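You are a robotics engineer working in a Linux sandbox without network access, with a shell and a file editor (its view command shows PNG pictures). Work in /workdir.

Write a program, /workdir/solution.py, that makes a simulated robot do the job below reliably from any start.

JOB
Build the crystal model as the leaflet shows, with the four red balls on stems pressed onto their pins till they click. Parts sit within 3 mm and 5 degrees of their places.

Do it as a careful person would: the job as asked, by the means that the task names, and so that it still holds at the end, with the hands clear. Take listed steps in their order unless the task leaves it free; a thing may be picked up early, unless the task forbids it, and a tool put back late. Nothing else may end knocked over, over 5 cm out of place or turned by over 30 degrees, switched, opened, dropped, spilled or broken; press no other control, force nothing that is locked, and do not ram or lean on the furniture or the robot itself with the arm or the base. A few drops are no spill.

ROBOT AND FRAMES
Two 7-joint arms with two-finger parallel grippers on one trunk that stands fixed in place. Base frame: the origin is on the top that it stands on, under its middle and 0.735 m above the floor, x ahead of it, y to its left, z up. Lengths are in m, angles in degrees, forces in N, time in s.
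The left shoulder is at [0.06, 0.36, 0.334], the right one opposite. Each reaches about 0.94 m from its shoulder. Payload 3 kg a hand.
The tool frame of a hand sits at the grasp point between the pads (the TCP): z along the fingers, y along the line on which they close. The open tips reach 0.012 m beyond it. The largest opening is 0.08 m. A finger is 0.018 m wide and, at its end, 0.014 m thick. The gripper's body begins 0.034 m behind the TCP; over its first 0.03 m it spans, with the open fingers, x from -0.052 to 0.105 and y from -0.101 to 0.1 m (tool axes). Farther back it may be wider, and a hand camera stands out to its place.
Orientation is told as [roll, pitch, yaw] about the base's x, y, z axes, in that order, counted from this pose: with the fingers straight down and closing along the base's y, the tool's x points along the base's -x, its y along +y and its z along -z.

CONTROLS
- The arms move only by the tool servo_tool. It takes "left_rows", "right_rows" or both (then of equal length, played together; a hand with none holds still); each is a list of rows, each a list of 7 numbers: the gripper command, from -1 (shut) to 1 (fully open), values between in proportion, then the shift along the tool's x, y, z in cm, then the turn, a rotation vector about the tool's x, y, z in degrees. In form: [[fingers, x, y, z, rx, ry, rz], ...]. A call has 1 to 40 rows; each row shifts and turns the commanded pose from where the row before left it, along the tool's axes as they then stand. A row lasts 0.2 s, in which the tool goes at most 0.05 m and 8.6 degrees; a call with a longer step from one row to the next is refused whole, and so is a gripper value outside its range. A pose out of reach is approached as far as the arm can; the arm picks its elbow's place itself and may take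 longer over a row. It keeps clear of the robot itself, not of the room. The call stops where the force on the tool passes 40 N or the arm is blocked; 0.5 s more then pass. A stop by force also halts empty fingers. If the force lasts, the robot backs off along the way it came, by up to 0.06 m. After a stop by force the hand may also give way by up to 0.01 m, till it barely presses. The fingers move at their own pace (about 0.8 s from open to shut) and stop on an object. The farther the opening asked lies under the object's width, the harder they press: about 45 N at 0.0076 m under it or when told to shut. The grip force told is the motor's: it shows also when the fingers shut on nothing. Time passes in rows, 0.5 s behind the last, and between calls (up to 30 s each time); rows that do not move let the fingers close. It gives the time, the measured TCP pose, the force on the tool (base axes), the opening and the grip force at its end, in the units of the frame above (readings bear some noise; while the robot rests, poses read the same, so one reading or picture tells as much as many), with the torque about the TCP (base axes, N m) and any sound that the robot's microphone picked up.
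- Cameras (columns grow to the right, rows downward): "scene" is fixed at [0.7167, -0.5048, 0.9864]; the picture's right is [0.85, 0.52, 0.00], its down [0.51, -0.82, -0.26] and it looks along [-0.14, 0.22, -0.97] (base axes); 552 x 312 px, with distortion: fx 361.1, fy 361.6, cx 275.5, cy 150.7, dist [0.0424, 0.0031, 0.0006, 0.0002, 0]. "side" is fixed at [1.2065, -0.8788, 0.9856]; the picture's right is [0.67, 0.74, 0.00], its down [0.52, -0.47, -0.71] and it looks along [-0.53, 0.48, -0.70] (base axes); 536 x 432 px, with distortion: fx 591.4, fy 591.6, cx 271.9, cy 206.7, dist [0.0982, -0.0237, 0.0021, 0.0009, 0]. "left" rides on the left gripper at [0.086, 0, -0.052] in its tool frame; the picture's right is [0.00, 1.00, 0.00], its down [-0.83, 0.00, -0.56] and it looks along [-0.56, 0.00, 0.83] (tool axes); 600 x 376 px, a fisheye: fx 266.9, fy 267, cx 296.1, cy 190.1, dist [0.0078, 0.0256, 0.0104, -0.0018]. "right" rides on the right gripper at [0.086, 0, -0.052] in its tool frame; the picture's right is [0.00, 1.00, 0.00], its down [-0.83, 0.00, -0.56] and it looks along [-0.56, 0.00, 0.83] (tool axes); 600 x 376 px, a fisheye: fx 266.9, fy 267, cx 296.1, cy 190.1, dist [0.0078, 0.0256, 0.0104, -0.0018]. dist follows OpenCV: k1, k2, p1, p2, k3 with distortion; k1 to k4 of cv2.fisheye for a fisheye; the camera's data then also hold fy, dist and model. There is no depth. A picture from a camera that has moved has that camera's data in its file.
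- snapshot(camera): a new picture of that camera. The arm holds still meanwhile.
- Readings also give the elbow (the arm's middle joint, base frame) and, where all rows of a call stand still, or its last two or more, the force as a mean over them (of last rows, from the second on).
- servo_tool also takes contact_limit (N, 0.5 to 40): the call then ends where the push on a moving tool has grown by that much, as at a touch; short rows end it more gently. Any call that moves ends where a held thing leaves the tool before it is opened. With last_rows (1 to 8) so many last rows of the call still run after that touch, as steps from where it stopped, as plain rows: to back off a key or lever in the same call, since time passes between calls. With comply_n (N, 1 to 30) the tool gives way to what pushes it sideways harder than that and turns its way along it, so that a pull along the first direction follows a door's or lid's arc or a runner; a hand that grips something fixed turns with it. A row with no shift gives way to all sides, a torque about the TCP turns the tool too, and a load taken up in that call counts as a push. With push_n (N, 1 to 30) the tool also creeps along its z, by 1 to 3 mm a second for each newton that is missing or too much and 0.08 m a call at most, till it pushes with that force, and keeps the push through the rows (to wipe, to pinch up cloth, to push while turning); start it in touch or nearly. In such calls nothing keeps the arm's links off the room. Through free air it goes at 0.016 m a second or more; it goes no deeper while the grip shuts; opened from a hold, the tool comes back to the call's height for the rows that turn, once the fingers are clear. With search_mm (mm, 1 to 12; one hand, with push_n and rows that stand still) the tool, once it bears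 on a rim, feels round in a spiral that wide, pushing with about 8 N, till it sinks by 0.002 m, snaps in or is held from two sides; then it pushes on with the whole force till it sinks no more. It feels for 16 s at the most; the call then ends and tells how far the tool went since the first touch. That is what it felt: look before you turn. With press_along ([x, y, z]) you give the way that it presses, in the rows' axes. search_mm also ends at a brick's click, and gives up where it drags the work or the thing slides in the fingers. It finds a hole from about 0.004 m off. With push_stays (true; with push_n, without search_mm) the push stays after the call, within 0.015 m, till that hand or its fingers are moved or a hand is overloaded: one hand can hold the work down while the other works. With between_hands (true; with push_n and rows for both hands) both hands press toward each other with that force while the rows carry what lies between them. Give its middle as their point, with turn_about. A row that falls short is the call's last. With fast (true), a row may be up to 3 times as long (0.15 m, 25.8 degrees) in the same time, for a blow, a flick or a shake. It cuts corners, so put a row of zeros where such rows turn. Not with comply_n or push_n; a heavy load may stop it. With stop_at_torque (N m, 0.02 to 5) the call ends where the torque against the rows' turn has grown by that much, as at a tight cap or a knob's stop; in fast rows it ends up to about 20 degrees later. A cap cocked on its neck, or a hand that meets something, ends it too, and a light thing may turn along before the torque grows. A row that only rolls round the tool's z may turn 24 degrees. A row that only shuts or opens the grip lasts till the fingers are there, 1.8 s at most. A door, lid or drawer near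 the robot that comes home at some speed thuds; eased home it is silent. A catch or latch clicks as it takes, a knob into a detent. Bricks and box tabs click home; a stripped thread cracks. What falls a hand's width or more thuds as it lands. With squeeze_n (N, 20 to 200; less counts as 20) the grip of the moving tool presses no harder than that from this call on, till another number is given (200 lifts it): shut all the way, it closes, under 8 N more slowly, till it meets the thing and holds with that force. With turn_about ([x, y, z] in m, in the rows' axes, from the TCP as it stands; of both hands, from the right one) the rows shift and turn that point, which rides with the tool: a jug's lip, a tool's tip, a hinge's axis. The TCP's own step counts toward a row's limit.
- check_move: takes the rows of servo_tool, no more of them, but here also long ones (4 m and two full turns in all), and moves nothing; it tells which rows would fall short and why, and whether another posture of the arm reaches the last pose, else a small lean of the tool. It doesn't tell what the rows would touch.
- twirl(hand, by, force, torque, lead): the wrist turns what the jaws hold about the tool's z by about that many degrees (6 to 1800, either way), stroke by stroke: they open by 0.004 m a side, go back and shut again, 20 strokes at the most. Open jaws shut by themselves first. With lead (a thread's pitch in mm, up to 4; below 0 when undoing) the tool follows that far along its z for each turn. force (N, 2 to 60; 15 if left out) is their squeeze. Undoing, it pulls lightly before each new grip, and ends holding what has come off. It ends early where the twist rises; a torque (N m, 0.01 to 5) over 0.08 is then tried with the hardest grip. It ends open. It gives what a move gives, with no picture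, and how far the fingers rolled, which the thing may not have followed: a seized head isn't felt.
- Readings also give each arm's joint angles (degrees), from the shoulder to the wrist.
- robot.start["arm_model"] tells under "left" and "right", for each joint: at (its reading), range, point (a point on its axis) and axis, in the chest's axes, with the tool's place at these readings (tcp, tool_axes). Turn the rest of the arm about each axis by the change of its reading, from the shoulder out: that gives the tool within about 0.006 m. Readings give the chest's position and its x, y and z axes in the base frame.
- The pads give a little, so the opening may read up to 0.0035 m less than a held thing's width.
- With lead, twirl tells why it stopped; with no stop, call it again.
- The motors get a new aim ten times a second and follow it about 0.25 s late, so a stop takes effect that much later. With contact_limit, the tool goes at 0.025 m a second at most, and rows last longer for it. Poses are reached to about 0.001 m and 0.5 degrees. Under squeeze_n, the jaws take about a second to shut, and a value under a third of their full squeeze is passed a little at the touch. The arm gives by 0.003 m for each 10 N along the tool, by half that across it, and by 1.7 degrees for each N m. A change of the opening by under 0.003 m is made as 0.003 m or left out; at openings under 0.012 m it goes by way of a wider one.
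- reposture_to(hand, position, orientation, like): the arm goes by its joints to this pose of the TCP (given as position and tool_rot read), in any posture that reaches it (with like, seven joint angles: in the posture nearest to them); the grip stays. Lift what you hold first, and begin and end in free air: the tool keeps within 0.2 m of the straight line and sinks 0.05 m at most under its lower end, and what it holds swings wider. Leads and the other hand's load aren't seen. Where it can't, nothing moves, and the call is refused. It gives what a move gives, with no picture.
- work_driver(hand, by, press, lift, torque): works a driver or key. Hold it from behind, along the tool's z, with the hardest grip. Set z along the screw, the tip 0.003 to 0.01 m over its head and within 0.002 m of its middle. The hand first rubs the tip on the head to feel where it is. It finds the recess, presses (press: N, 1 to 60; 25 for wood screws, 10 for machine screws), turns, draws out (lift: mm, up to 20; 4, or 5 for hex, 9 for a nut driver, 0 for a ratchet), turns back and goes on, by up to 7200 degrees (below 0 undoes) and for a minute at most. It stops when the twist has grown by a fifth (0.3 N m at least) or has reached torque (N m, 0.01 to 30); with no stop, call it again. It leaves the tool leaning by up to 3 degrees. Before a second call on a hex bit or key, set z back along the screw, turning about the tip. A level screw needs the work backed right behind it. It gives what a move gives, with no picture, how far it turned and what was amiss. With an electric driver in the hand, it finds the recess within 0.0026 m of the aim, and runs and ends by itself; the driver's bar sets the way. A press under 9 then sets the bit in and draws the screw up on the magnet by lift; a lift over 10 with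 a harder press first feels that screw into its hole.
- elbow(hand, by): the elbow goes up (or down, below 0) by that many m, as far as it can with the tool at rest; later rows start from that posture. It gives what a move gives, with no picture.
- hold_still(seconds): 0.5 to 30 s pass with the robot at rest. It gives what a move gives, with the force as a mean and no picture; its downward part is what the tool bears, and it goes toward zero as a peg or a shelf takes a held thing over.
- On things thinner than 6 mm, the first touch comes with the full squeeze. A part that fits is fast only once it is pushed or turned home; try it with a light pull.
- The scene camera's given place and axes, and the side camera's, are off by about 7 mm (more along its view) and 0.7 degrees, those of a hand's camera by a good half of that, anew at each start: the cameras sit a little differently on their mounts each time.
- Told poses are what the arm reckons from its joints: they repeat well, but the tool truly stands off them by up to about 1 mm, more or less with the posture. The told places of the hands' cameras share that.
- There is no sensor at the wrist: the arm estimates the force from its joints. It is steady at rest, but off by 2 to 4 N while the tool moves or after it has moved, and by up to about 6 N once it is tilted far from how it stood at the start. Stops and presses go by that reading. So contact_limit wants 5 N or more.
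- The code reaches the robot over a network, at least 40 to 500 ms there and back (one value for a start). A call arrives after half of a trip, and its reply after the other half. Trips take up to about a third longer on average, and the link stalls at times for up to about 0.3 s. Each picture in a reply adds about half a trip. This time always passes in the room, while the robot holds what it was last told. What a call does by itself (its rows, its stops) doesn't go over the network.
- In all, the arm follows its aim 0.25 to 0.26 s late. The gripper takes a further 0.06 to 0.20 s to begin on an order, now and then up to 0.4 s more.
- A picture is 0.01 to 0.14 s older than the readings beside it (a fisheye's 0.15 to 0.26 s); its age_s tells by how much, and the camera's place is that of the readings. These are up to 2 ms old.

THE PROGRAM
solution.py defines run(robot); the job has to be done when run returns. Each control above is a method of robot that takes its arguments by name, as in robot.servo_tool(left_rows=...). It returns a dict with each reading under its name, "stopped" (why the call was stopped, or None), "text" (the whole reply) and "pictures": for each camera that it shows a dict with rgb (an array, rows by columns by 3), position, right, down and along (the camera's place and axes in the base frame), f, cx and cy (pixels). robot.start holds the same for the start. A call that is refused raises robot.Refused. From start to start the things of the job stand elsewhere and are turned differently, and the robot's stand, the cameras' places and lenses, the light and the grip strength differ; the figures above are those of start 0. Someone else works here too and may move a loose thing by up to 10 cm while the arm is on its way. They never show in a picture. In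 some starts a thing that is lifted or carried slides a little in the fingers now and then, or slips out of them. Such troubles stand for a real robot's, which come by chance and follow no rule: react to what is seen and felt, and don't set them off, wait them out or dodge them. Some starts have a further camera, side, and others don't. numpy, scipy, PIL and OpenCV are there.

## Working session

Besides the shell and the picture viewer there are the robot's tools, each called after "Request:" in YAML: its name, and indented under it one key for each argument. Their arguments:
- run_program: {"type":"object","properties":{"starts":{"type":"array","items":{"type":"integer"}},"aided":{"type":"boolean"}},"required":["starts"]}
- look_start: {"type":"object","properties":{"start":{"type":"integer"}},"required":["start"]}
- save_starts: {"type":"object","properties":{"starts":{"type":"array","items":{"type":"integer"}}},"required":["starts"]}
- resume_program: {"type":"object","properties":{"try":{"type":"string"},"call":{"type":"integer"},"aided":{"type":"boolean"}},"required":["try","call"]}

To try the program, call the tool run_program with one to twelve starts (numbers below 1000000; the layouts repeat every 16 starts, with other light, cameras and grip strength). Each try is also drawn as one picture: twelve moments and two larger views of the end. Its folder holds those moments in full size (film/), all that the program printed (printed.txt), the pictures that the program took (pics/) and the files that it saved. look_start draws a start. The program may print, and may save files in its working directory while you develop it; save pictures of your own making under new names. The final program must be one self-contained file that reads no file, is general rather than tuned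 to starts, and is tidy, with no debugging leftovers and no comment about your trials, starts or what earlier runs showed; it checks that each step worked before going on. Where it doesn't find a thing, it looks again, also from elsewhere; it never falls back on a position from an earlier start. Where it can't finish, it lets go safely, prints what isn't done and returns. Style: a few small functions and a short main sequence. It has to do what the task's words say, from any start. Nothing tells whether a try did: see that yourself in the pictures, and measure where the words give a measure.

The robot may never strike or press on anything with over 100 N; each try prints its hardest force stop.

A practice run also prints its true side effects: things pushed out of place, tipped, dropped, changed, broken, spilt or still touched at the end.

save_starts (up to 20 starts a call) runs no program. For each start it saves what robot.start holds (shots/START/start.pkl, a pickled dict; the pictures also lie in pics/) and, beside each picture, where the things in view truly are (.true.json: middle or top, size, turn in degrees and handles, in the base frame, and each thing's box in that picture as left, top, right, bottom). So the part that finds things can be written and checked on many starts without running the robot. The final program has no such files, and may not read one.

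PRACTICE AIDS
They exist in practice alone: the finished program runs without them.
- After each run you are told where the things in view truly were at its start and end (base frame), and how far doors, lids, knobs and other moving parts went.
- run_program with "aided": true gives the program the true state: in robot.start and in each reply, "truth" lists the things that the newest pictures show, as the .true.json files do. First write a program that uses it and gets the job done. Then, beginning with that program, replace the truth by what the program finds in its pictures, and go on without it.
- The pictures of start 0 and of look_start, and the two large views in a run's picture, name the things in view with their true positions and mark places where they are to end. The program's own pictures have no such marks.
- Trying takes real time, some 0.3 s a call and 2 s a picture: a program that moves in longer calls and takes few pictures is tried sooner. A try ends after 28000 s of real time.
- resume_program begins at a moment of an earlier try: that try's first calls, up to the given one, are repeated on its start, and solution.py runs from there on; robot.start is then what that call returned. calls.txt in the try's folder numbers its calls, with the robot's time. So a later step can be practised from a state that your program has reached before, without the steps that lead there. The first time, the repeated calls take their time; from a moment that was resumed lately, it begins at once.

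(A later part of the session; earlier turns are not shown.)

```bash
cd /workdir && cat src/c_find.py
```

```text
# ---------------------------------------------------------------- finding things

Leaflet = namedtuple('Leaflet', 'foot axes left right length')


def ball_sights(view, kind, least_share):
    """Centres of the balls of a kind that one picture shows, their distances judged by their size."""
    patches = ndimage.binary_fill_holes(view.mask(kind.colour)).astype(np.uint8)
    depth = cv2.distanceTransform(patches, cv2.DIST_L2, cv2.DIST_MASK_PRECISE)
    centres = []
    for row, column in np.argwhere((depth > 7) & (depth == ndimage.maximum_filter(depth, 15))):
        guess = view.eye + kind.radius * view.focal[0] / depth[row, column] * view.ray(np.array([column, row]))
        if -0.04 < guess[2] < 0.2 and all(length(guess - centre) > 0.015 for centre in centres):
            centre, share = fit_ball(kind, guess, [view], (4, 2))
            if share > least_share:
                centres.append(centre)
    return centres


def gather(sights, within):
    """Groups of (view, point, ...) sights that agree on a place, the largest first."""
    groups = []
    while sights:
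        group = max(([b for b in sights if length(a[1] - b[1]) < within] for a in sights), key=len)
        groups.append(group)
        sights = [a for a in sights if not any(a is b for b in group)]
    return [group for group in groups if len(group) > 1]


def calibrate(views):
    """The camera's true seat on the hand: the one for which all pictures agree about the standing balls."""
    sights = []
    for kind in (GREEN, RED, STEM):
        height = TRAY_TOP - kind.foot
        for view in views:
            for centre in ball_sights(view, kind, 0.85):
                ray = unit(centre - view.eye)
                if abs(centre[2] - height) < 0.02:
                    sights.append((view, view.eye + ray * (height - view.eye[2]) / ray[2], ray @ view.axes))
    groups = gather(sights, 0.025)
    if len(groups) < 5:
        raise Setback('too few balls are in sight to check the camera by')
    start = np.r_[np.zeros(6), np.ravel([group[0][1] for group in groups])]
    spread = np.r_[[0.005] * 3, [0.01] * 3, [0.05, 0.05, 0.0004] * len(groups)]

    def errors(x):
        for view in views:
            view.seat(x[:6])
        misses = [(unit(place - view.eye) @ view.axes - ray) / 0.0015
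                  for place, group in zip(x[6:].reshape(-1, 3), groups) for view, _, ray in group]
        return np.concatenate([*misses, (x - start) / spread])

    best = least_squares(errors, start, loss='soft_l1', x_scale=0.001).x
    log('calib', len(sights), len(groups), best[:3] * 1000, np.degrees(best[3:6]), np.median(length(errors(best)[:-len(best)].reshape(-1, 3))) * 1.5)  #DEV
    return best[:6]


def find_balls(views, kind):
    """Centres of all balls of a kind's colour and size that several pictures agree on."""
    centres = []
    for group in gather([(view, centre) for view in views for centre in ball_sights(view, kind, 0.45)], 0.015):
        centre, share = fit_ball(kind, np.median([c for _, c in group], axis=0), [view for view, _ in group], (4, 2))
        if share > 0.5 and all(length(centre - other) > 0.02 for other in centres):
            centres.append(centre)
    return centres


def table_grid(height, cell):
    """Points on a level plane over the part of the table that the arm works on."""
    x, y = np.meshgrid(np.arange(0.05, 1.1, cell), np.arange(-0.6, 0.1, cell))
    return np.stack([x, y, np.full_like(x, height)], -1)


def seen_from_above(view, image, grid):
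    """The image laid on the grid, and where that is seen steeply enough to be of use."""
    pixels = view.pixel(grid)
    return sample(image, pixels), view.shows(pixels) & (unit(view.eye - grid)[..., 2] > 0.65)


def looking_down_on(views, point):
    return [view for view in views if unit(view.eye - point)[2] > 0.65] or views


def find_plate(views):
    """The pose of the dark square plate."""
    cell = 0.003
    grid = table_grid(PLATE_TOP, cell)
    dark, count = np.zeros(grid.shape[:2]), np.full(grid.shape[:2], 1e-6)
    for view in views:
        red, seen = seen_from_above(view, view.rgb[..., 0], grid)
        dark += seen * (red < 0.62 * np.percentile(view.rgb[..., 0], 85))
        count += seen
    x, y = np.meshgrid(*[np.arange(-48, 49) * cell] * 2)
    guesses = []
    for angle in np.radians(np.arange(-44, 46, 2)):
        size = abs(on_plate((0, 0, -angle), x, y, 0.0)).max(-1)
        inner, rim = size < PLATE_HALF, abs(size - PLATE_HALF - 0.007) < 0.007
        score = cv2.filter2D(dark / count, -1, inner / inner.sum() - rim / rim.sum())
        guesses.append((score.max(), *grid.reshape(-1, 3)[score.argmax(), :2], angle))
    plate, share = fit_plate(np.array(max(guesses)[1:]), views, (8, 4, 2))
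    log('plate', plate[:2] * 1000, np.degrees(plate[2]), share)  #DEV
    if share < 0.3:
        raise Setback('the base plate is not in sight')
    return plate


def find_standing_tubes(views):
    """Upright tubes, by the dark bore in the white ring of their tops."""
    grid = table_grid(TRAY_TOP + TUBE.top - TUBE.foot, 0.001)
    ring = cv2.circle(np.zeros((13, 13), np.uint8), (6, 6), 5, 1)
    score = np.zeros(grid.shape[:2])
    for view in views:
        light, seen = seen_from_above(view, view.rgb.min(-1), grid)
        rim = cv2.erode(light, ring)
        score += seen * cv2.dilate(np.maximum(rim - light, 0) / (rim + 60), np.ones((3, 3)))
    score = cv2.GaussianBlur(score, (0, 0), 1)
    tubes = []
    for place in grid[(score > 0.7) & (score == ndimage.maximum_filter(score, 15))]:
        tube, share = fit_part(Part(TUBE, place - TUBE.top * UP, UP), looking_down_on(views, place), (0.002, 0.002, 1e-5), 1e-4, (3, 2))
        log('   tube', place * 1000, score[length(grid - place) < 1e-6], share)  #DEV
        if share > 0.4:
            tubes.append(tube)
    return tubes


def find_lying_tubes(views):
    """Tubes on their sides, as bars that are whiter than what lies on both sides of them. The clearest come first."""
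    x, y = np.meshgrid(*[np.arange(-20, 21) * 0.002] * 2)
    guesses, fits = [], []
    for height in TUBE_RADIUS + np.array([0, TRAY_TOP, 2 * TRAY_TOP]):
        grid = table_grid(height, 0.002)
        lights, seen = np.swapaxes([seen_from_above(view, view.rgb[..., 2], grid) for view in views], 0, 1)
        white, usable = np.log((lights * seen).sum(0) / (seen.sum(0) + 1e-6) + 40), ndimage.minimum_filter(seen.sum(0), 21) > 1
        for angle in np.radians(np.arange(0, 180, 6)):
            along, across, _ = np.moveaxis(on_plate((0, 0, -angle), x, y, 0.0), -1, 0)
            strips = [(abs(along - a) < 0.011) & (abs(across - b) < 0.002) for a in (-0.024, 0, 0.024) for b in (0, -0.01, 0.01)]
            means = np.reshape([cv2.filter2D(white, -1, strip / strip.sum()) for strip in strips], (3, 3, *white.shape))
            score = np.tanh(5 * (means[:, 0] - means[:, 1:].max(1))).mean(0) * usable
            axis = on_plate((0, 0, angle), 1, 0, 0.0)
            for row, column in np.argwhere((score > 0.15) & (score == ndimage.maximum_filter(score, 21))):
                guesses.append((score[row, column], Part(TUBE, grid[row, column] - (TUBE.top + TUBE.foot) / 2 * axis, axis)))
    guesses.sort(key=lambda guess: -guess[0])
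    while guesses and len(fits) < 16:
        guess = guesses[0][1]
        fits.append(fit_part(guess, looking_down_on(views, guess.at), 0.005, 0.1, (6, 4, 3, 2)))
        log('   lying', guesses[0][0], fits[-1][0].middle() * 1000, fits[-1][0].axis, fits[-1][1])  #DEV
        guesses = [other for other in guesses if length(other[1].middle()[:2] - guess.middle()[:2]) > 0.02]
    return [tube for tube, share in sorted(fits, key=lambda fit: -fit[1]) if share > 0.52]


def standing_out(view, colour, points, flanks):
    """By how much the points show more of the colour than all of their flanks do."""
    image, pixels = view.rgb @ SHADES[colour], view.pixel(points)
    outside = sample(image, view.pixel(points + flanks)).max(0)
    return np.clip((sample(image, pixels) - outside) / (abs(outside) + 40), 0, 0.4), view.shows(pixels)


def axis_scores(view, kind, centre, axes):
    """How well a picture supports each axis for the part with that ball: by its dark bore, or by its shaft."""
    sight = unit(view.eye - centre)
    facing = axes @ sight
    if kind in (GREEN, RED):
        ends = centre + kind.top * np.sign(facing)[:, None] * axes
        contrast, seen = standing_out(view, 'dark', ends, 0.006 * around(sight, 4)[:, None])
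        return seen * np.clip(2.5 * abs(facing) - 0.8, 0, 1) * (contrast - 0.08)
    heights = np.linspace(-0.025, -0.07, 6) if kind is STEM else np.array([-0.038, -0.03, -0.022, 0.022, 0.03, 0.038])
    side = 0.01 * unit(np.cross(axes, sight))
    contrast, seen = standing_out(view, 'blue' if kind is BLUE else 'white', centre + heights[:, None, None] * axes,
                                  np.array([side, -side])[:, None])
    return (seen * np.minimum(contrast, 0.2)).mean(0) * (abs(facing) < 0.9)


def find_axis(views, kind, centre):
    """The part with that ball, turned the way that the pictures support best, and that support."""
    axes = all_ways(3000)
    if kind in (STEM, BLUE):
        axes = axes[centre[2] + (kind.foot - kind.centre) * (axes[:, 2] if kind is STEM else abs(axes[:, 2])) > 0]
    scores = sum(axis_scores(view, kind, centre, axes) for view in views)
    best = axes[scores.argmax()]
    axis = unit(axes[(scores >= scores.max() - 0.15 * abs(scores.max())) & (axes @ best > 0.85)].mean(0))
    return fit_part(Part(kind, centre - kind.centre * axis, axis), views, 0.001, 0.1, (4, 3, 2))[0], scores.max()


def matched_points(views):
    """Points in the room, from features that successive pictures share."""
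    sift, points = cv2.SIFT_create(), []
    features = [(view, *sift.detectAndCompute(view.picture['rgb'], None)) for view in views]
    for (first, spots, marks), (second, other_spots, other_marks) in zip(features, features[1:]):
        for match, rival in cv2.BFMatcher().knnMatch(marks, other_marks, k=2):
            if match.distance < 0.8 * rival.distance:
                one = first.ray(np.array(spots[match.queryIdx].pt))
                two = second.ray(np.array(other_spots[match.trainIdx].pt))
                ways = np.array([one, -two, unit(np.cross(one, two))]).T
                distance, _, miss = np.linalg.lstsq(ways, second.eye - first.eye, rcond=None)[0]
                if distance > 0.12 and abs(miss) < 0.003 and one @ two < 0.99:
                    points.append(first.eye + distance * one)
    return np.reshape(points, (-1, 3))


def find_leaflet(views, plate):
    """The leaning card near the plate: a point on its foot, its axes (along, up its slope, normal) and its extent."""
    points = matched_points(views)
    points = points[(length(points[:, :2] - plate[:2]) < 0.45) & (abs(points[:, 2] - 0.16) < 0.15)]
    best, random = [], np.random.default_rng(0)
    for _ in range(2000 if len(points) > 15 else 0):
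        a, b, c = points[random.choice(len(points), 3, replace=False)]
        normal = unit(np.cross(b - a, c - a))
        inliers = points[abs((points - a) @ normal) < 0.003]
        if 0.2 < abs(normal[2]) < 0.85 and len(inliers) > len(best):
            best = inliers
    if len(best) < 15:
        raise Setback('the leaflet is not in sight')
    middle = best.mean(0)
    normal = np.linalg.svd(best - middle)[2][2]
    normal *= np.sign(normal[2])
    along = unit(np.cross(UP, normal))
    slope = np.cross(normal, along)
    foot = middle - slope * middle[2] / slope[2]
    sideways, upward = ((best - foot) @ np.array([along, slope]).T).T
    log('leaflet', len(best), foot, normal, sideways.min(), sideways.max(), upward.max())  #DEV
    return Leaflet(foot, np.array([along, slope, normal]), sideways.min() - 0.03, sideways.max() + 0.03, upward.max() + 0.03)


def on_leaflet(leaflet, point):
    """Whether the point is on or behind the card, as its printed balls are."""
    sideways, _, out = leaflet.axes @ (point - leaflet.foot)
    return leaflet.left < sideways < leaflet.right and out < 0.005


def identify(views, kind, centre):
    """The part that a ball belongs to. One that stands on a level top is set exactly upright."""
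    near = [view for view in views if length(view.eye - centre) < 0.45] or views
    long_kind = {RED: STEM, BLUE: BLUE}.get(kind)
    if long_kind and centre[2] > long_kind.centre - long_kind.foot - 0.003:
        part = Part(long_kind, centre - long_kind.centre * UP, UP)
    else:
        part, support = find_axis(near, kind, centre)
        if kind is RED:
            stem, rival = find_axis(near, STEM, centre)
            log('     red', support, rival)  #DEV
            part = stem if rival > max(2 * support, 0.15) else part
        part = part.flipped() if part.axis[2] < 0 and part.kind is not STEM else part
    log('  ', part.kind.name, centre * 1000, part.axis)  #DEV
    for top in (0, TRAY_TOP):
        if part.axis[2] > 0.97 and abs(part.point(part.kind.foot)[2] - top) < 0.003:
            return Part(part.kind, np.r_[centre[:2], top - part.kind.foot], UP)
    return part


def find_parts(views, leaflet, built):
    """All loose parts in sight, standing or fallen."""
    parts = list(built)

    def keep(candidates, most=99):
        for part in candidates:
            known = sum(other.kind is part.kind for other in parts)
            if known < most and not on_leaflet(leaflet, part.middle()) and not any(map(part.overlaps, parts)):
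                parts.append(part)

    for kind in (GREEN, RED, BLUE):
        keep(identify(views, kind, centre) for centre in find_balls(views, kind) if not on_leaflet(leaflet, centre)
             and all(length(centre - part.point(part.kind.centre)) > 0.012 for part in built))
    keep(find_standing_tubes(views))
    if sum(part.kind is TUBE for part in parts) < len(CORNERS):
        keep(find_lying_tubes(views), len(CORNERS))
    return parts[len(built):]
```

```bash
cd /workdir && cat src/d_plan.py
```

```text
# ---------------------------------------------------------------- the arm's shape, and planning

SHOULDER = np.array([0.06, -0.36, 0.334])
UPPER_ARM, FOREARM = 0.3266, 0.3928
LEAST_ROOM, AMPLE_ROOM = 0.003, 0.010
GRASP_PLAY, RELEASE_PLAY, HOVER = 0.016, 0.008, 0.06
TILTS = [(tilt, 0) for tilt in (0, 10, 20, 30, 35, 39, 42, 45, 50, 55, 60, 65, 70, 80, 90, 100, 110)]
ROLLS = [(0, roll) for roll in (-30, -20, -15, -10, 10, 15, 20, 30)]

# The hand's body, rear body, bracket, camera, strut, handle and last link as boxes: x, y and z limits in the tool frame.
HAND_BOXES = np.array([[-22, 22, -104, 104, -50, -34], [-30, 30, -104, 104, -105, -50], [-52, -20, -17, 17, -81, -43],
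                       [76, 112, -14, 14, -82, -47], [25, 85, -8, 8, -96, -62], [-32, 32, -85, 0, -150, -110],
                       [-44, 44, -44, 44, -260, -105]]) / 1000
FINGER_BOXES = np.array([[-10, 10, 0, 15, -8, 12], [-10, 10, 0, 26, -34, -8]]) / 1000
# Spheres of the wrist and forearm: from the wrist back along the forearm, along its hinge, toward the hand; radius.
ARM_SPHERES = np.array([[0, 0, 0, 56], [0, 75, 0, 56], [0, 10, 45, 56], [60, 92, 0, 35], [100, 86, 0, 35], [140, 80, 0, 35],
                        [180, 50, 0, 50], [220, 0, 0, 60], [270, 0, 0, 60], [320, 0, 0, 60]]) / 1000
OWN_BASE = np.array([[*SHOULDER[:2], z, 0.0985 if z < 0.14 else 0.07] for z in np.arange(0.01, 0.38, 0.02)])


@dataclass
class Scene:
    """What is known about the table."""
    plate: np.ndarray
    leaflet: Leaflet
    loose: list
    pegs: np.ndarray
    built: list = field(default_factory=list)
    failed_grasps: list = field(default_factory=list)

    def seated(self, slot):
        return Part(slot.kind, on_plate(self.plate, slot.post.x, slot.post.y, slot.height), UP)

    def obstacles(self, without=None):
        """Rows of centre and radius that stand for everything the arm must not touch."""
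        side, card = np.linspace(-PLATE_HALF, PLATE_HALF, 11), self.leaflet
        sideways, upward = np.meshgrid(np.arange(card.left, card.right, 0.018), np.arange(0, card.length, 0.018))
        rows = [OWN_BASE, sized(on_plate(self.plate, *np.meshgrid(side, side), PLATE_TOP), 0.001), sized(self.pegs, 0.004),
                sized(card.foot + sideways[..., None] * card.axes[0] + upward[..., None] * card.axes[1], 0.004)]
        for post in CENTRE + CORNERS + PINS:
            rows.append(sized(on_plate(self.plate, post.x, post.y, np.arange(post.tip - 0.002, PLATE_TOP, -0.006)), ROD_RADIUS))
        return np.vstack(rows + [self.part_spheres(without)])

    def part_spheres(self, without=None):
        parts = self.loose_but(without) + [self.seated(slot) for slot in self.built]
        return np.reshape([part.spheres() for part in parts], (-1, 4))

    def loose_but(self, part):
        return [other for other in self.loose if not part or length(other.middle() - part.middle()) > 0.008]


def azimuth(point):
    return np.degrees(np.arctan2(*(point[:2] - SHOULDER[:2])[::-1]))


def arm_shape(pose):
    """With the elbow up: the wrist's and forearm's spheres, the reach to spare, and the angles of joints 1, 3, 5, 7."""
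    x, y, z = frame(pose).T
    turns = np.radians(np.unique(np.clip(pose[3] - azimuth(pose) + np.arange(-120, 121, 2), -100, 196)))[:, None]
    links = -np.cos(turns) * x - np.sin(turns) * y
    wrists, hinges = pose[:3] - 0.207 * z - 0.088 * links, np.cross(links, z)
    spans, lines = length(wrists - SHOULDER), unit(wrists - SHOULDER)
    bend = np.arccos(np.clip((FOREARM ** 2 + spans ** 2 - UPPER_ARM ** 2) / (2 * FOREARM * spans), -1, 1))[:, None] + 0.212
    lefts = unit(np.cross(UP, lines))
    forearms = lines * np.cos(bend) - np.cross(lines, lefts) * np.sin(bend)
    facing = (hinges * lefts).sum(1)
    misfit = abs((forearms * hinges).sum(1)) + ((links * forearms).sum(1) < -0.3) + (facing < -0.3)
    k = (misfit - 0.02 * facing).argmin()
    centres = wrists[k] + ARM_SPHERES[:, :3] @ [-forearms[k], hinges[k], links[k]]
    spare = min(UPPER_ARM + FOREARM + 0.002 - spans[k], spans[k] - 0.213) if misfit[k] < 0.04 else -1
    twist = np.arctan2(np.cross(lefts[k], hinges[k]) @ forearms[k], facing[k])
    return sized(centres, ARM_SPHERES[:, 3]), spare, [azimuth(wrists[k]), 0, *np.degrees([twist, -turns[k, 0]])]


def room(pose, opening, obstacles, load=None, floor=TRAY_TOP):
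    """The least distance that the hand, the arm and a carried part keep from the obstacles and from the reach's end."""
    spheres, spare, _ = arm_shape(pose)
    if spare < 0:
        return spare
    if load:
        spheres = np.vstack([spheres, load.in_room(pose).spheres()])
    fingers = FINGER_BOXES + np.array([0, 0, 1, 1, 0, 0]) * opening / 2
    boxes = np.vstack([HAND_BOXES, fingers, fingers * [1, 1, -1, -1, 1, 1]]).reshape(-1, 3, 2)
    middles, halves, axes = boxes.mean(2), np.ptp(boxes, axis=2) / 2, frame(pose)
    local = (obstacles[:, None, :3] - pose[:3]) @ axes
    hand = length(np.maximum(abs(local - middles) - halves, 0)) - obstacles[:, 3:]
    arm = length(obstacles[:, None, :3] - spheres[:, :3]) - obstacles[:, 3:] - spheres[:, 3]
    lowest = min((pose[2] + middles @ axes[2] - halves @ abs(axes[2])).min(), (spheres[:, 2] - spheres[:, 3]).min())
    #DEV global PARTS; PARTS = np.array([spare, hand.min(), arm.min(), lowest - floor]) * 1000, np.unravel_index(hand.argmin(), hand.shape)[1], obstacles[hand.min(1).argmin()] * 1000  #DEV
    return min(spare, hand.min(), arm.min(), lowest - floor + 0.003)


def tightness(distance):
    """The cost of keeping only that distance."""
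    return np.inf if distance < LEAST_ROOM else (400 * max(AMPLE_ROOM - distance, 0)) ** 2


def holding_upright(grip, place, yaw):
    """The tool pose that holds the gripped part upright with its origin at the place."""
    x, y, z = DOWN @ grip.axis
    tilt, roll = (-np.arcsin(x), np.arctan2(y, z)) if z > 0 else (np.arcsin(x) + np.pi, np.arctan2(-y, -z))
    pose = np.r_[0, 0, 0, wrapped(yaw), np.degrees([tilt, roll])]
    return np.r_[place - frame(pose) @ grip.at, pose[3:]]


def entry_height(slot):
    """The height of a part's origin when its foot is level with the post's tip."""
    return slot.post.tip - slot.kind.foot


def plan_setting(scene, slot, grip, near_yaw):
    """The cost, the yaw and the height of the release for putting the gripped part on its post."""
    obstacles, place = scene.obstacles(), scene.seated(slot).at
    opening, threaded = slot.kind.width + RELEASE_PLAY, max(slot.height, slot.post.tip - 0.008)
    options = [(np.inf, 0.0, 0.0)]
    for yaw in np.degrees(scene.plate[2]) + np.arange(-90, 181, 15):
        def room_at(z):
            return room(holding_upright(grip, np.r_[place[:2], z], yaw), opening, obstacles)

        least = room_at(threaded)
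        if least >= LEAST_ROOM:
            least = min(least, *map(room_at, np.linspace(threaded, 0.2 - slot.kind.foot, 7)[1:]))
            release = threaded
            while release > slot.height and room_at(max(release - 0.005, slot.height)) >= min(least, 0.007):
                release = max(release - 0.005, slot.height)
            options.append((tightness(least) + 30 * (release - slot.height) + 0.004 * abs(yaw - near_yaw) + 0.01 * abs(yaw - 60), yaw, release))
    return min(options)


def grasp_options(part):
    """Tool poses for taking the part, each with a first cost. Some stop short of the part's origin."""
    outward, standing = azimuth(part.at), part.axis[2] == 1
    heading = outward if standing else np.degrees(np.arctan2(part.axis[1], part.axis[0]))
    leaning = Rotation.from_euler('ZY', [heading, np.degrees(np.arccos(part.axis[2]))], degrees=True)
    grips = np.array([(yaw, *lean) for yaw in range(0, 360, 15) for lean in TILTS + (ROLLS if part.kind is STEM else [])])
    turns = leaning * Rotation.from_euler('ZYX', grips, degrees=True)
    for (_, *lean), (yaw, tilt, roll) in zip(grips, turns.as_euler('ZYX', degrees=True)):
        pose = np.r_[part.at, wrapped(yaw), tilt, roll]
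        if -91 < pose[3] - outward < 186 and -31 < tilt < 71 and abs(roll) < 35:
            ahead = frame(pose) @ [0.42 if standing else 0, 0, 0.91]
            remoteness = 10 * abs(length(part.at[:2] - SHOULDER[:2]) - 0.5)
            awkwardness = np.abs([*lean, tilt, roll]) @ [0.05, 0.1, 0.05, 0.1] + 0.002 * abs(pose[3] - 45)
            for short, cost in ((0, 0), (0.003, 2), (0.006, 6), (0.009, 13)):
                yield remoteness + awkwardness + cost, pose - np.r_[short * ahead, 0, 0, 0]


def grasp_room(pose, part, obstacles):
    """The room that the open hand has on its way down to the pose."""
    opening, floor = part.kind.width + GRASP_PLAY, TRAY_TOP * ((part.spheres() @ [0, 0, 1, -1]).min() > TRAY_TOP / 2 - 0.003)
    least = 1
    for lift in (0, 0.015, 0.035, HOVER, 0.1, 0.15):
        if least >= LEAST_ROOM:
            least = min(least, room(at_height(pose, pose[2] + lift), opening, obstacles, floor=floor))
    return least


def plan_grasps(scene, slot):
    """Yields a loose part for the slot and the pose to take it in, the best first. Grips that don't suit the slot come last."""
    parts = [part for part in scene.loose if part.kind is slot.kind]
    parts += [part.flipped() for part in parts if part.axis[2] < 0.9 and part.kind is not STEM]
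    options = [(cost, part, pose) for part in parts for cost, pose in grasp_options(part)]
    queue = sorted((cost, order, False) for order, (cost, _, _) in enumerate(options))
    obstacles, settings = {part: scene.obstacles(part) for part in parts}, {}
    while queue:
        cost, order, checked = heapq.heappop(queue)
        _, part, pose = options[order]
        if checked:
            log('  plan', slot.kind.name, part.at * 1000, pose[3:], 'short', length(part.at - pose[:3]) * 1000, 'cost', cost, 'room', 1000 * grasp_room(pose, part, obstacles[part]), part.axis if part.axis[2] < 1 else '')  #DEV
            yield part, pose
            continue
        cost += tightness(grasp_room(pose, part, obstacles[part]))
        if np.isfinite(cost):
            grip = part.in_tool(pose)
            key = tuple(np.round(np.r_[grip.at * 10, grip.axis], 2))
            if key not in settings:
                settings[key] = min(plan_setting(scene, slot, grip, 45)[0], 40)
            failures = sum(length(pose[:3] - other[:3]) < 0.002 and length(pose[3:] - other[3:]) < 20 for other in scene.failed_grasps)
            heapq.heappush(queue, (cost + settings[key] + 8 * failures, order, True))


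def plan_parking(scene, grip):
    """A pose that stands the gripped part between two pegs. A ball may be left leaning where there is no room for more."""
    obstacles, options = scene.obstacles(), []
    spots = [(a + b)[:2] / 2 for a, b in itertools.combinations(scene.pegs, 2) if 0.06 < length(a - b) < 0.11]
    for spot in spots:
        if (length(obstacles[:, :2] - spot) - obstacles[:, 3]).min() > max(grip.kind.radius, TUBE_RADIUS) + 0.004:
            place = np.r_[spot, TRAY_TOP - grip.kind.foot]
            for yaw, share in itertools.product(azimuth(place) + np.arange(-90, 181, 30), np.arange(1, 0.2, -0.08)):
                upright = holding_upright(grip, place, yaw)
                pose = upright * [1, 1, 1, 1, share, share]
                if share == 1 or grip.kind in (GREEN, RED):
                    cost = 0.3 * length(pose - upright) + 30 * abs(length(spot - SHOULDER[:2]) - 0.5) + 30 * abs(spot[1] - scene.plate[1])
                    options.append((cost, np.r_[place - frame(pose) @ grip.at, pose[3:]]))
    best = (np.inf, None)
    for cost, pose in sorted(options, key=lambda option: option[0]):
        if cost < best[0]:
            cost += tightness(grasp_room(pose, grip.in_room(pose), obstacles))
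            best = (cost, pose) if cost < best[0] else best
    if best[1] is None:
        raise Setback(f'there is no room to put the {grip.kind.name} down')
    log('  ! parking', best[0], best[1][:3] * 1000, best[1][3:], grip.in_room(best[1]).axis)  #DEV
    return best[1]


def turning_place(pose):
    """The pose moved to a distance from the shoulder at which the hand can turn freely."""
    out = pose[:2] - SHOULDER[:2]
    return np.r_[SHOULDER[:2] + unit(out) * np.clip(length(out), 0.36, 0.72), pose[2:]]


def route(scene, start, goal, opening, load=None, lowest=0.21):
    """Poses that lead up from the start, across by the clearest way and down to the goal."""
    obstacles, options = scene.obstacles(), []
    for height in lowest + np.arange(0, 0.16, 0.03):
        first, second, third, last = (at_height(pose, height) for pose in (start, turning_place(start), turning_place(goal), goal))
        halfway = (second + third) / 2
        for way in ([first, second, third, last], [first, second, np.r_[halfway[:4], 20, 0], third, last]):
            rooms = np.array([room(pose, opening, obstacles, load) for pose in waypoints(way, 0.025, 12)])
            options.append((np.square(np.clip(0.015 - rooms, 0, 0.03)).sum() + 2e-4 * height, len(options), way))
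            if rooms.min() > 0.015:
                return way + [goal]
    log('    route', min(options)[0] * 1e6, min(options)[1])  #DEV
    return min(options)[2] + [goal]
```

```bash
cd /workdir && cat src/e_hand.py src/f_job.py src/z_dev.py dev/build.py dev/drop_test.py dev/anom.py dev/lib.py
```

```text
# ---------------------------------------------------------------- moving and looking

TOUCH = 9


class Hand:
    """One arm. Rows count from the pose it was last told to take, so that aim is kept track of."""

    def __init__(self, robot, side):
        self.robot, self.side, self.reply = robot, side, robot.start
        self.aim, self.opening, self.mount = self.pose, 0.08, np.zeros(6)

    def read(self, name):
        return self.reply[f'{self.side}_{name}']

    @property
    def pose(self):
        roll, tilt, yaw = self.read('tool_rot')
        return np.array([*self.read('position'), wrapped(yaw), tilt, roll])

    def rows(self, poses):
        fingers = self.opening / 0.04 - 1
        return [[fingers, *(100 * (b[:3] - a[:3]) @ frame(a)).tolist(),
                 *Rotation.from_matrix(frame(a).T @ frame(b)).as_rotvec(degrees=True).tolist()]
                for a, b in zip(poses, poses[1:])]

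    def play(self, poses, **options):
        """Follows the poses and comes to rest. Tells whether it got to the last one."""
        rows = self.rows(poses + [poses[-1]] * 2)
        for first in range(0, len(rows), 40):
            self.reply = self.robot.servo_tool(**{f'{self.side}_rows': rows[first:first + 40]}, **options)
            if self.reply['stopped']:
                break
        miss = self.pose - poses[-1]
        arrived = not self.reply['stopped'] and length(miss[:3]) < 0.004 and length(miss[3:]) < 2
        self.aim = poses[-1] + miss / 2 if arrived else self.pose
        if not arrived or (self.reply.get('heard') and self.opening == 0): log('    move', poses[-1][:3] * 1000, poses[-1][3:], 'miss', miss[:3] * 1000, miss[3:], str(self.reply['stopped'])[:60], self.reply.get('heard'), self.read('ft_force'), self.read('joint angles'))  #DEV
        return arrived

    def move(self, *way, step=0.04):
        if not self.play(waypoints([self.aim, *way], step, 8)):
            raise Setback(f"the arm did not get where it was sent ({self.reply['stopped'] or 'out of reach'})")

    def feel(self, goal):
        """Goes slowly to the goal. Tells whether it got there without touching anything."""
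        return self.play(waypoints([self.aim, goal], 0.005, 2), contact_limit=TOUCH)

    def push_down(self, depth):
        """Lowers the aim by that much, whether or not the hand can follow."""
        goal = at_height(self.aim, self.aim[2] - depth)
        self.play(waypoints([self.aim, goal], 0.001, 1))
        if not self.reply['stopped']:
            self.aim = goal

    def reaches(self, *way):
        reply = self.robot.check_move(**{f'{self.side}_rows': self.rows(waypoints([self.aim, *way], 0.2, 45))})
        if f'{self.side} hand would fall short' in reply: log('    short:', reply[f'{self.side} hand would fall short'][:150])  #DEV
        return f'{self.side} hand would fall short' not in reply

    def set_fingers(self, opening):
        self.opening = opening
        self.play([self.aim] * 2)

    def holds(self, kind):
        return self.opening == 0 and abs(self.read('finger_gap') - kind.width + 0.001) < 0.003

    def finger_spheres(self):
        side, pose = self.read('finger_gap') / 2, self.pose
        local = [(0, sign * (side + out), z) for sign in (-1, 1) for out, z in ((0.01, 0.004), (0.012, -0.008), (0.02, -0.025))]
        return sized(pose[:3] + np.array(local) @ frame(pose).T, 0.012)

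    def raise_elbow(self):
        """Undoes the sideways drift of the elbow, which the plan takes to be straight above the arm's line."""
        joints = np.array(self.read('joint angles'))
        if abs(joints[2]) > 10:
            joints[::2] = arm_shape(self.aim)[2]
            try:
                self.reply = self.robot.reposture_to(hand=self.side, position=self.aim[:3].tolist(),
                                                     orientation=self.aim[:2:-1].tolist(), like=joints.tolist())
            except self.robot.Refused:
                self.reply = self.robot.elbow(hand=self.side, by=0.3)
            self.aim = self.pose

    def look(self):
        return View(self.robot.snapshot(camera=self.side)['pictures'][self.side], self.mount)


# ---------------------------------------------------------------- the job

SAFE_HEIGHT = 0.28
NUDGES = np.array([(0, 0), (1, 0), (-1, 0), (0, 1), (0, -1), (2, 0), (-2, 0), (0, 0)]) * 0.0015
LOOKOUTS = np.array([(0.34, -0.27, 0.27, 0, 34, 0), (0.60, -0.27, 0.25, 0, 0, 0), (0.62, -0.25, 0.30, 90, 0, 0),
                     (0.47, -0.25, 0.30, 90, 0, 0), (0.34, -0.25, 0.28, 90, 34, 0), (0.55, -0.23, 0.30, 90, 34, 0),
                     (0.72, -0.23, 0.28, 90, 34, 0), (0.76, -0.27, 0.26, 180, 30, 0), (0.55, -0.27, 0.26, 180, 0, 0),
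                     (0.38, -0.27, 0.25, 180, 0, 0)])


def park_left_arm(robot):
    left = Hand(robot, 'left')
    left.move(at_height(left.aim, max(left.aim[2], 0.42)), np.array([0.40, 0.30, 0.45, 0, 0, 0]))


def withdraw(hand):
    """Straight up, and over to where the hand is clear of everything."""
    above = at_height(hand.aim, max(hand.aim[2], SAFE_HEIGHT))
    hand.move(above, turning_place(above))


def look_around(hand):
    withdraw(hand)
    views = []
    for pose in LOOKOUTS:
        hand.move(pose)
        views.append(hand.look())
    return views


def first_survey(hand):
    views = look_around(hand)
    hand.mount = calibrate(views)
    for view in views:
        view.seat(hand.mount)
    plate = find_plate(views)
    leaflet = find_leaflet(views, plate)
    return Scene(plate, leaflet, find_parts(views, leaflet))


def survey_again(hand, scene):
    views = look_around(hand)
    scene.plate = find_plate(views)
    built = [scene.seated(slot) for slot in scene.built]
    scene.loose = [part for part in find_parts(views, scene.leaflet) if all(length(part.at - b.at) > 0.01 for b in built)]


def approach(hand, scene, slot):
    """Brings the open hand over a loose part that it can take. Gives the part and the pose to take it in."""
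    for _, (part, pose) in zip(range(12), plan_grasps(scene, slot)):
        hand.opening = slot.kind.width + GRASP_PLAY
        *across, above, _ = route(scene, hand.aim, pose, hand.opening)
        hand.move(*across)
        hand.raise_elbow()
        way = [above, at_height(pose, pose[2] + HOVER)]
        if hand.reaches(*way, pose) and hand.play(waypoints([hand.aim, *way], 0.04, 8)):
            return part, pose
    raise Setback(f'no {slot.kind.name} is where the hand can take it')


def measure_grip(hand, view, grip):
    """Where the part sits between the fingers."""
    if not hand.holds(grip.kind):
        raise Setback(f'the {grip.kind.name} is not in the fingers')
    pose = hand.pose
    part, share = fit_part(grip.in_room(pose), [view], (0.002, 0.001, 0.002), 0.02, (8, 4, 2), frame(pose))
    found = part.in_tool(pose)
    log('    grip', found.at * 1000, 'axis', np.degrees(np.cross(grip.axis, found.axis)), 'share', share, 'gap', hand.read('finger_gap') * 1000); draw(view, 'grip', part_outline(part, view.eye))  #DEV
    return found


def pick(hand, scene, slot):
    """Takes a loose part for the slot and lifts it. Gives the part as it sits in the tool's frame."""
    planned, pose = approach(hand, scene, slot)
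    view = hand.look()
    part, share = fit_part(planned, [view], (0.003, 0.003, 1e-4), 1e-4, (8, 4, 2))
    log('    hover', (part.at - planned.at) * 1000, 'share', share, 'q', hand.read('joint angles')); draw(view, 'hover', part_outline(part, view.eye))  #DEV
    if 0: c = part.point(slot.kind.centre); b = fit_ball(slot.kind, c, [view], (3, 2))[0]; log('    radius', np.array([1e4 * slot.kind.radius * (c[2] - view.eye[2]) / (b[2] - view.eye[2])]))  #DEV
    if share < 0.35 or length(part.at - planned.at) > 0.005:
        raise Setback(f'the {slot.kind.name} is no longer where it was')
    pose = pose + np.r_[part.at - planned.at, 0, 0, 0]
    hand.move(at_height(pose, pose[2] + 0.035))
    if not hand.feel(pose):
        raise Setback(f'the hand touched something on its way to the {slot.kind.name}')
    hand.set_fingers(0)
    grip = part.in_tool(hand.pose)
    log('    shut', grip.at * 1000, hand.read('ft_force'))  #DEV
    grip.at[1] = 0
    scene.loose.remove(planned)
    scene.pegs.append(np.r_[part.at[:2], TRAY_TOP + 0.008])
    hand.move(at_height(hand.aim, hand.aim[2] + 0.025), step=0.005)
    hand.move(at_height(hand.aim, hand.aim[2] + 0.035))
    return measure_grip(hand, hand.look(), grip)


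def line_up(hand, scene, slot, grip, yaw, height, nudge=(0, 0)):
    """Brings the part upright over its post, its origin at the height, until a picture shows it there."""
    for _ in range(4):
        view = hand.look()
        grip = measure_grip(hand, view, grip)
        cover = np.vstack([scene.part_spheres(), hand.finger_spheres(), grip.in_room(hand.pose).spheres()])
        plate, share = fit_plate(scene.plate, [view], (5, 3, 2), cover=cover)
        log('    plate', (plate - scene.plate)[:2] * 1000, np.degrees(plate - scene.plate)[2], 'share', share); draw(view, 'plate', unhidden(plate_outline(plate, view.eye), view.eye, cover), True)  #DEV
        if share > 0.3:
            scene.plate = plate
        goal = holding_upright(grip, on_plate((*scene.seated(slot).at[:2], np.radians(yaw)), *nudge, height), yaw)
        miss = goal - hand.pose
        log('    miss', miss[:3] * 1000, miss[3:])  #DEV
        hand.move(goal, step=0.01)
        if length(miss[:2]) < 0.004 and length(miss[3:]) < 2:
            break
    return grip


def press_home(hand):
    """Presses the stem down in small steps until it clicks, and eases off again."""
    start, rest = hand.aim, hand.read('ft_force')[2]
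    for _ in range(8):
        hand.push_down(0.002)
        clicked = any(sound in str(hand.reply.get('heard')) for sound in ('snap', 'click'))
        log('    press', hand.aim[2] * 1000, hand.pose[2] * 1000, hand.read('ft_force'), hand.reply.get('heard'))  #DEV
        if clicked or hand.read('ft_force')[2] - rest > 30:
            break
    hand.push_down(hand.aim[2] - start[2] + 0.001)
    return clicked


def place(hand, scene, slot, grip):
    """Carries the part to its post, lowers it on and lets go."""
    cost, yaw, release = plan_setting(scene, slot, grip, hand.aim[3])
    log('  setting', cost, yaw, release)  #DEV
    if not np.isfinite(cost):
        raise Setback(f'the {slot.kind.name} cannot be put on as it is held')
    above = 0.185 - slot.kind.foot

    def over_post(height, nudge=(0, 0)):
        return holding_upright(grip, on_plate((*scene.seated(slot).at[:2], np.radians(yaw)), *nudge, height), yaw)

    hand.move(*route(scene, hand.aim, over_post(above), slot.kind.width, grip))
    ready = entry_height(slot) + 0.008
    if slot.kind is STEM:
        grip = line_up(hand, scene, slot, grip, yaw, above)
        hand.feel(over_post(ready))
    for nudge in NUDGES:
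        grip = line_up(hand, scene, slot, grip, yaw, ready, nudge)
        hand.feel(over_post(release + 0.001, nudge))
        height = grip.in_room(hand.pose).at[2]
        log('    down to', height * 1000, 'of', release * 1000, hand.read('ft_force'))  #DEV
        if height < release + 0.004 and (slot.kind is not STEM or press_home(hand)):
            hand.set_fingers(slot.kind.width + RELEASE_PLAY)
            hand.move(at_height(hand.aim, 0.21))
            hand.look()  #DEV
            return
        hand.move(at_height(hand.aim, over_post(ready)[2]), step=0.01)
    raise Setback(f'the {slot.kind.name} did not go on its post')


def fill(hand, scene, slot):
    for attempt in range(4):
        try:
            if attempt:
                survey_again(hand, scene)
            place(hand, scene, slot, pick(hand, scene, slot))
            scene.built.append(slot)
            return
        except Setback as setback:
            print(setback)
            hand.robot.snapshot(camera='scene')  #DEV
            if hand.holds(slot.kind):
                raise
    raise Setback('gave up')


def run(robot):
    hand = Hand(robot, 'right')
    try:
        park_left_arm(robot)
        scene = first_survey(hand)
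        import pickle; pickle.dump((scene.plate, tuple(scene.leaflet), [(p.kind.name, p.at) for p in scene.loose]), open('scene.pkl', 'wb'))  #DEV
        for slot in SLOTS:
            log('==', len(scene.built), slot.kind.name, slot.post, 't', hand.reply['t'])  #DEV
            fill(hand, scene, slot)
        withdraw(hand)
    except Setback as setback:
        print('Not done:', setback)
    robot.snapshot(camera='scene'); finish()  #DEV


import time as _time
_LOG, _SHOTS, _T0 = open('log.txt', 'w'), [], _time.time()
def log(*a):
    def f(x):
        if isinstance(x, (np.ndarray, list)) and len(x) and not isinstance(x[0], str): return '[' + ' '.join('%.1f' % v if abs(v) >= 1 or v == 0 else '%.2f' % v for v in np.ravel(x)) + ']'
        return '%.3g' % x if isinstance(x, float) else str(x)
    _LOG.write(' '.join(map(f, a)) + '\n'); _LOG.flush()
def draw(view, tag, outline, again=False):
    if not (again and _SHOTS):
        _SHOTS.append(cv2.resize(view.picture['rgb'][..., ::-1], None, fx=2, fy=2, interpolation=cv2.INTER_CUBIC)); log('      #%d' % len(_SHOTS), tag)
        if len(_SHOTS) > 1: _SHOTS[-2] = None
    im = _SHOTS[-1]
    for pts, _, seen, _ in outline:
        for p in view.pixel(pts)[seen]: cv2.circle(im, tuple(np.round((p * 2 + 0.5) * 8).astype(int).tolist()), 8, (255, 0, 255), -1, cv2.LINE_AA, 3)
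    cv2.imwrite('o%03d.jpg' % len(_SHOTS), im)
def finish():
    log('real time', _time.time() - _T0, 'cpu', _time.process_time()); print('\n' * 25)
import glob,sys,re
final=len(sys.argv)>1 and sys.argv[1]=='final'
s=''.join(open(f).read() for f in sorted(glob.glob('/workdir/src/*.py')) if not(final and 'z_dev' in f))
if final: s=''.join(l for l in s.splitlines(True) if '#DEV' not in l).rstrip()+'\n'
open('/workdir/solution.py','w').write(s); compile(s,'solution.py','exec'); print(len(s.splitlines()),'lines')


def run(robot):
    hand = Hand(robot, 'right')
    park_left_arm(robot)
    scene = first_survey(hand)
    import pickle; pickle.dump((scene.plate, tuple(scene.leaflet), [(p.kind.name, p.at) for p in scene.loose]), open('scene.pkl', 'wb'))
    rnd = np.random.default_rng(int(robot.start['pictures']['right']['rgb'].sum()))
    for k in (0, 1, 1, 5, 6, 10, 10):
        slot = SLOTS[k]
        try:
            grip = pick(hand, scene, slot)
            a = rnd.uniform(0.3, 2.8)
            hand.move(hand.aim + np.r_[0.005 * np.cos(a), 0.005 * np.sin(a), -0.035 if k < 2 else -0.02, 0, rnd.uniform(0, 8), 0])
            hand.set_fingers(0.06)
            hand.move(at_height(hand.aim, 0.21))
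        except Setback as e:
            print(e); hand.set_fingers(0.06); withdraw(hand)
    log('SURVEY')
    look_around(hand)
    hand.move(np.array([0.40, -0.45, 0.40, 0, 0, 0]))
    robot.snapshot(camera='scene'); finish()
import sys,glob,re
for d in sorted(glob.glob(f'/workdir/runs/{sys.argv[1]}_start*')):
    if len(sys.argv)>2 and d.split('start')[-1] not in sys.argv[2:]: continue
    print('=====',d.split('/')[-1]); head='';plan='';last=None;num=''
    for l in open(d+'/log.txt'):
        l=l.rstrip(); flag=False
        if '#' in l: num=l.split()[0]; continue
        if l.startswith('=='): head=' '.join(l.split()[1:3])+' t='+l.split()[-1]; continue
        f=[float(x) for x in re.findall(r'-?\d+\.?\d*(?:e-?\d+)?',l)]
        t=l.split()[0]
        if t=='plan': plan=l[:100]; last=None
        if t=='hover' and (max(map(abs,f[:2]))>2 or f[3]<0.5): flag=True
        if t=='grip':
            if (last and max(abs(a-b) for a,b in zip(last,f[:3]))>2) or max(map(abs,f[3:6]))>2 or f[6]<0.33: flag=True
            last=f[:3]
        if t=='shut': last=f[:3]
        if t=='down' and f[0]>f[1]+4: flag=True
        if t=='move' and not ('None None' in l and f[2]<100 and f[2]>85) and 'snap' not in l and not ('force on' in l and f[2]<100 and f[2]>90): flag=True
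        if t in('short:','route','!'): flag=True
        if flag:
            if head: print(head,plan); head=''
            print('  ',num,l.strip().replace('(right hand): ','')[:190])
import pickle,sys,time,os,glob,json
os.chdir('/workdir/tmp')
exec(''.join(open(f).read() for f in sorted(glob.glob('/workdir/src/*.py'))))
_LOG=sys.stdout
np.set_printoptions(suppress=True,linewidth=200)
def pic(f):
    j=json.load(open(f[:-4]+'.json')); j={k:(np.array(v) if isinstance(v,list) else v) for k,v in j.items()}
    j['rgb']=cv2.imread(f)[...,::-1].copy(); return j
def pics(run): return [pic(f) for f in sorted(glob.glob(f'/workdir/runs/{run}/pics/*_right.png'),key=lambda f:int(f.split('/')[-1].split('_')[0]))][1:]
def calibrated(run):
    P=pics(run); f=f'cal_{run}.pkl'
    if not os.path.exists(f): pickle.dump(calibrate([View(p,np.zeros(6)) for p in P[:10]]),open(f,'wb'))
    m=pickle.load(open(f,'rb')); return [View(p,m) for p in P],m
def crop(view,outline,centre,half,scale,name):
    c=np.round(view.pixel(centre)).astype(int); x0,y0=max(c[0]-half,0),max(c[1]-half,0)
    im=cv2.resize(view.picture['rgb'][y0:y0+2*half,x0:x0+2*half,::-1],None,fx=scale,fy=scale,interpolation=cv2.INTER_CUBIC)
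    for pts,_,seen,_ in outline:
        for p in view.pixel(pts)[seen]: cv2.circle(im,tuple(np.round(((p-[x0,y0]+0.5)*scale-0.5)*8).astype(int).tolist()),8,(255,0,255),-1,cv2.LINE_AA,3)
    if name: cv2.imwrite(name,im)
    return im
```

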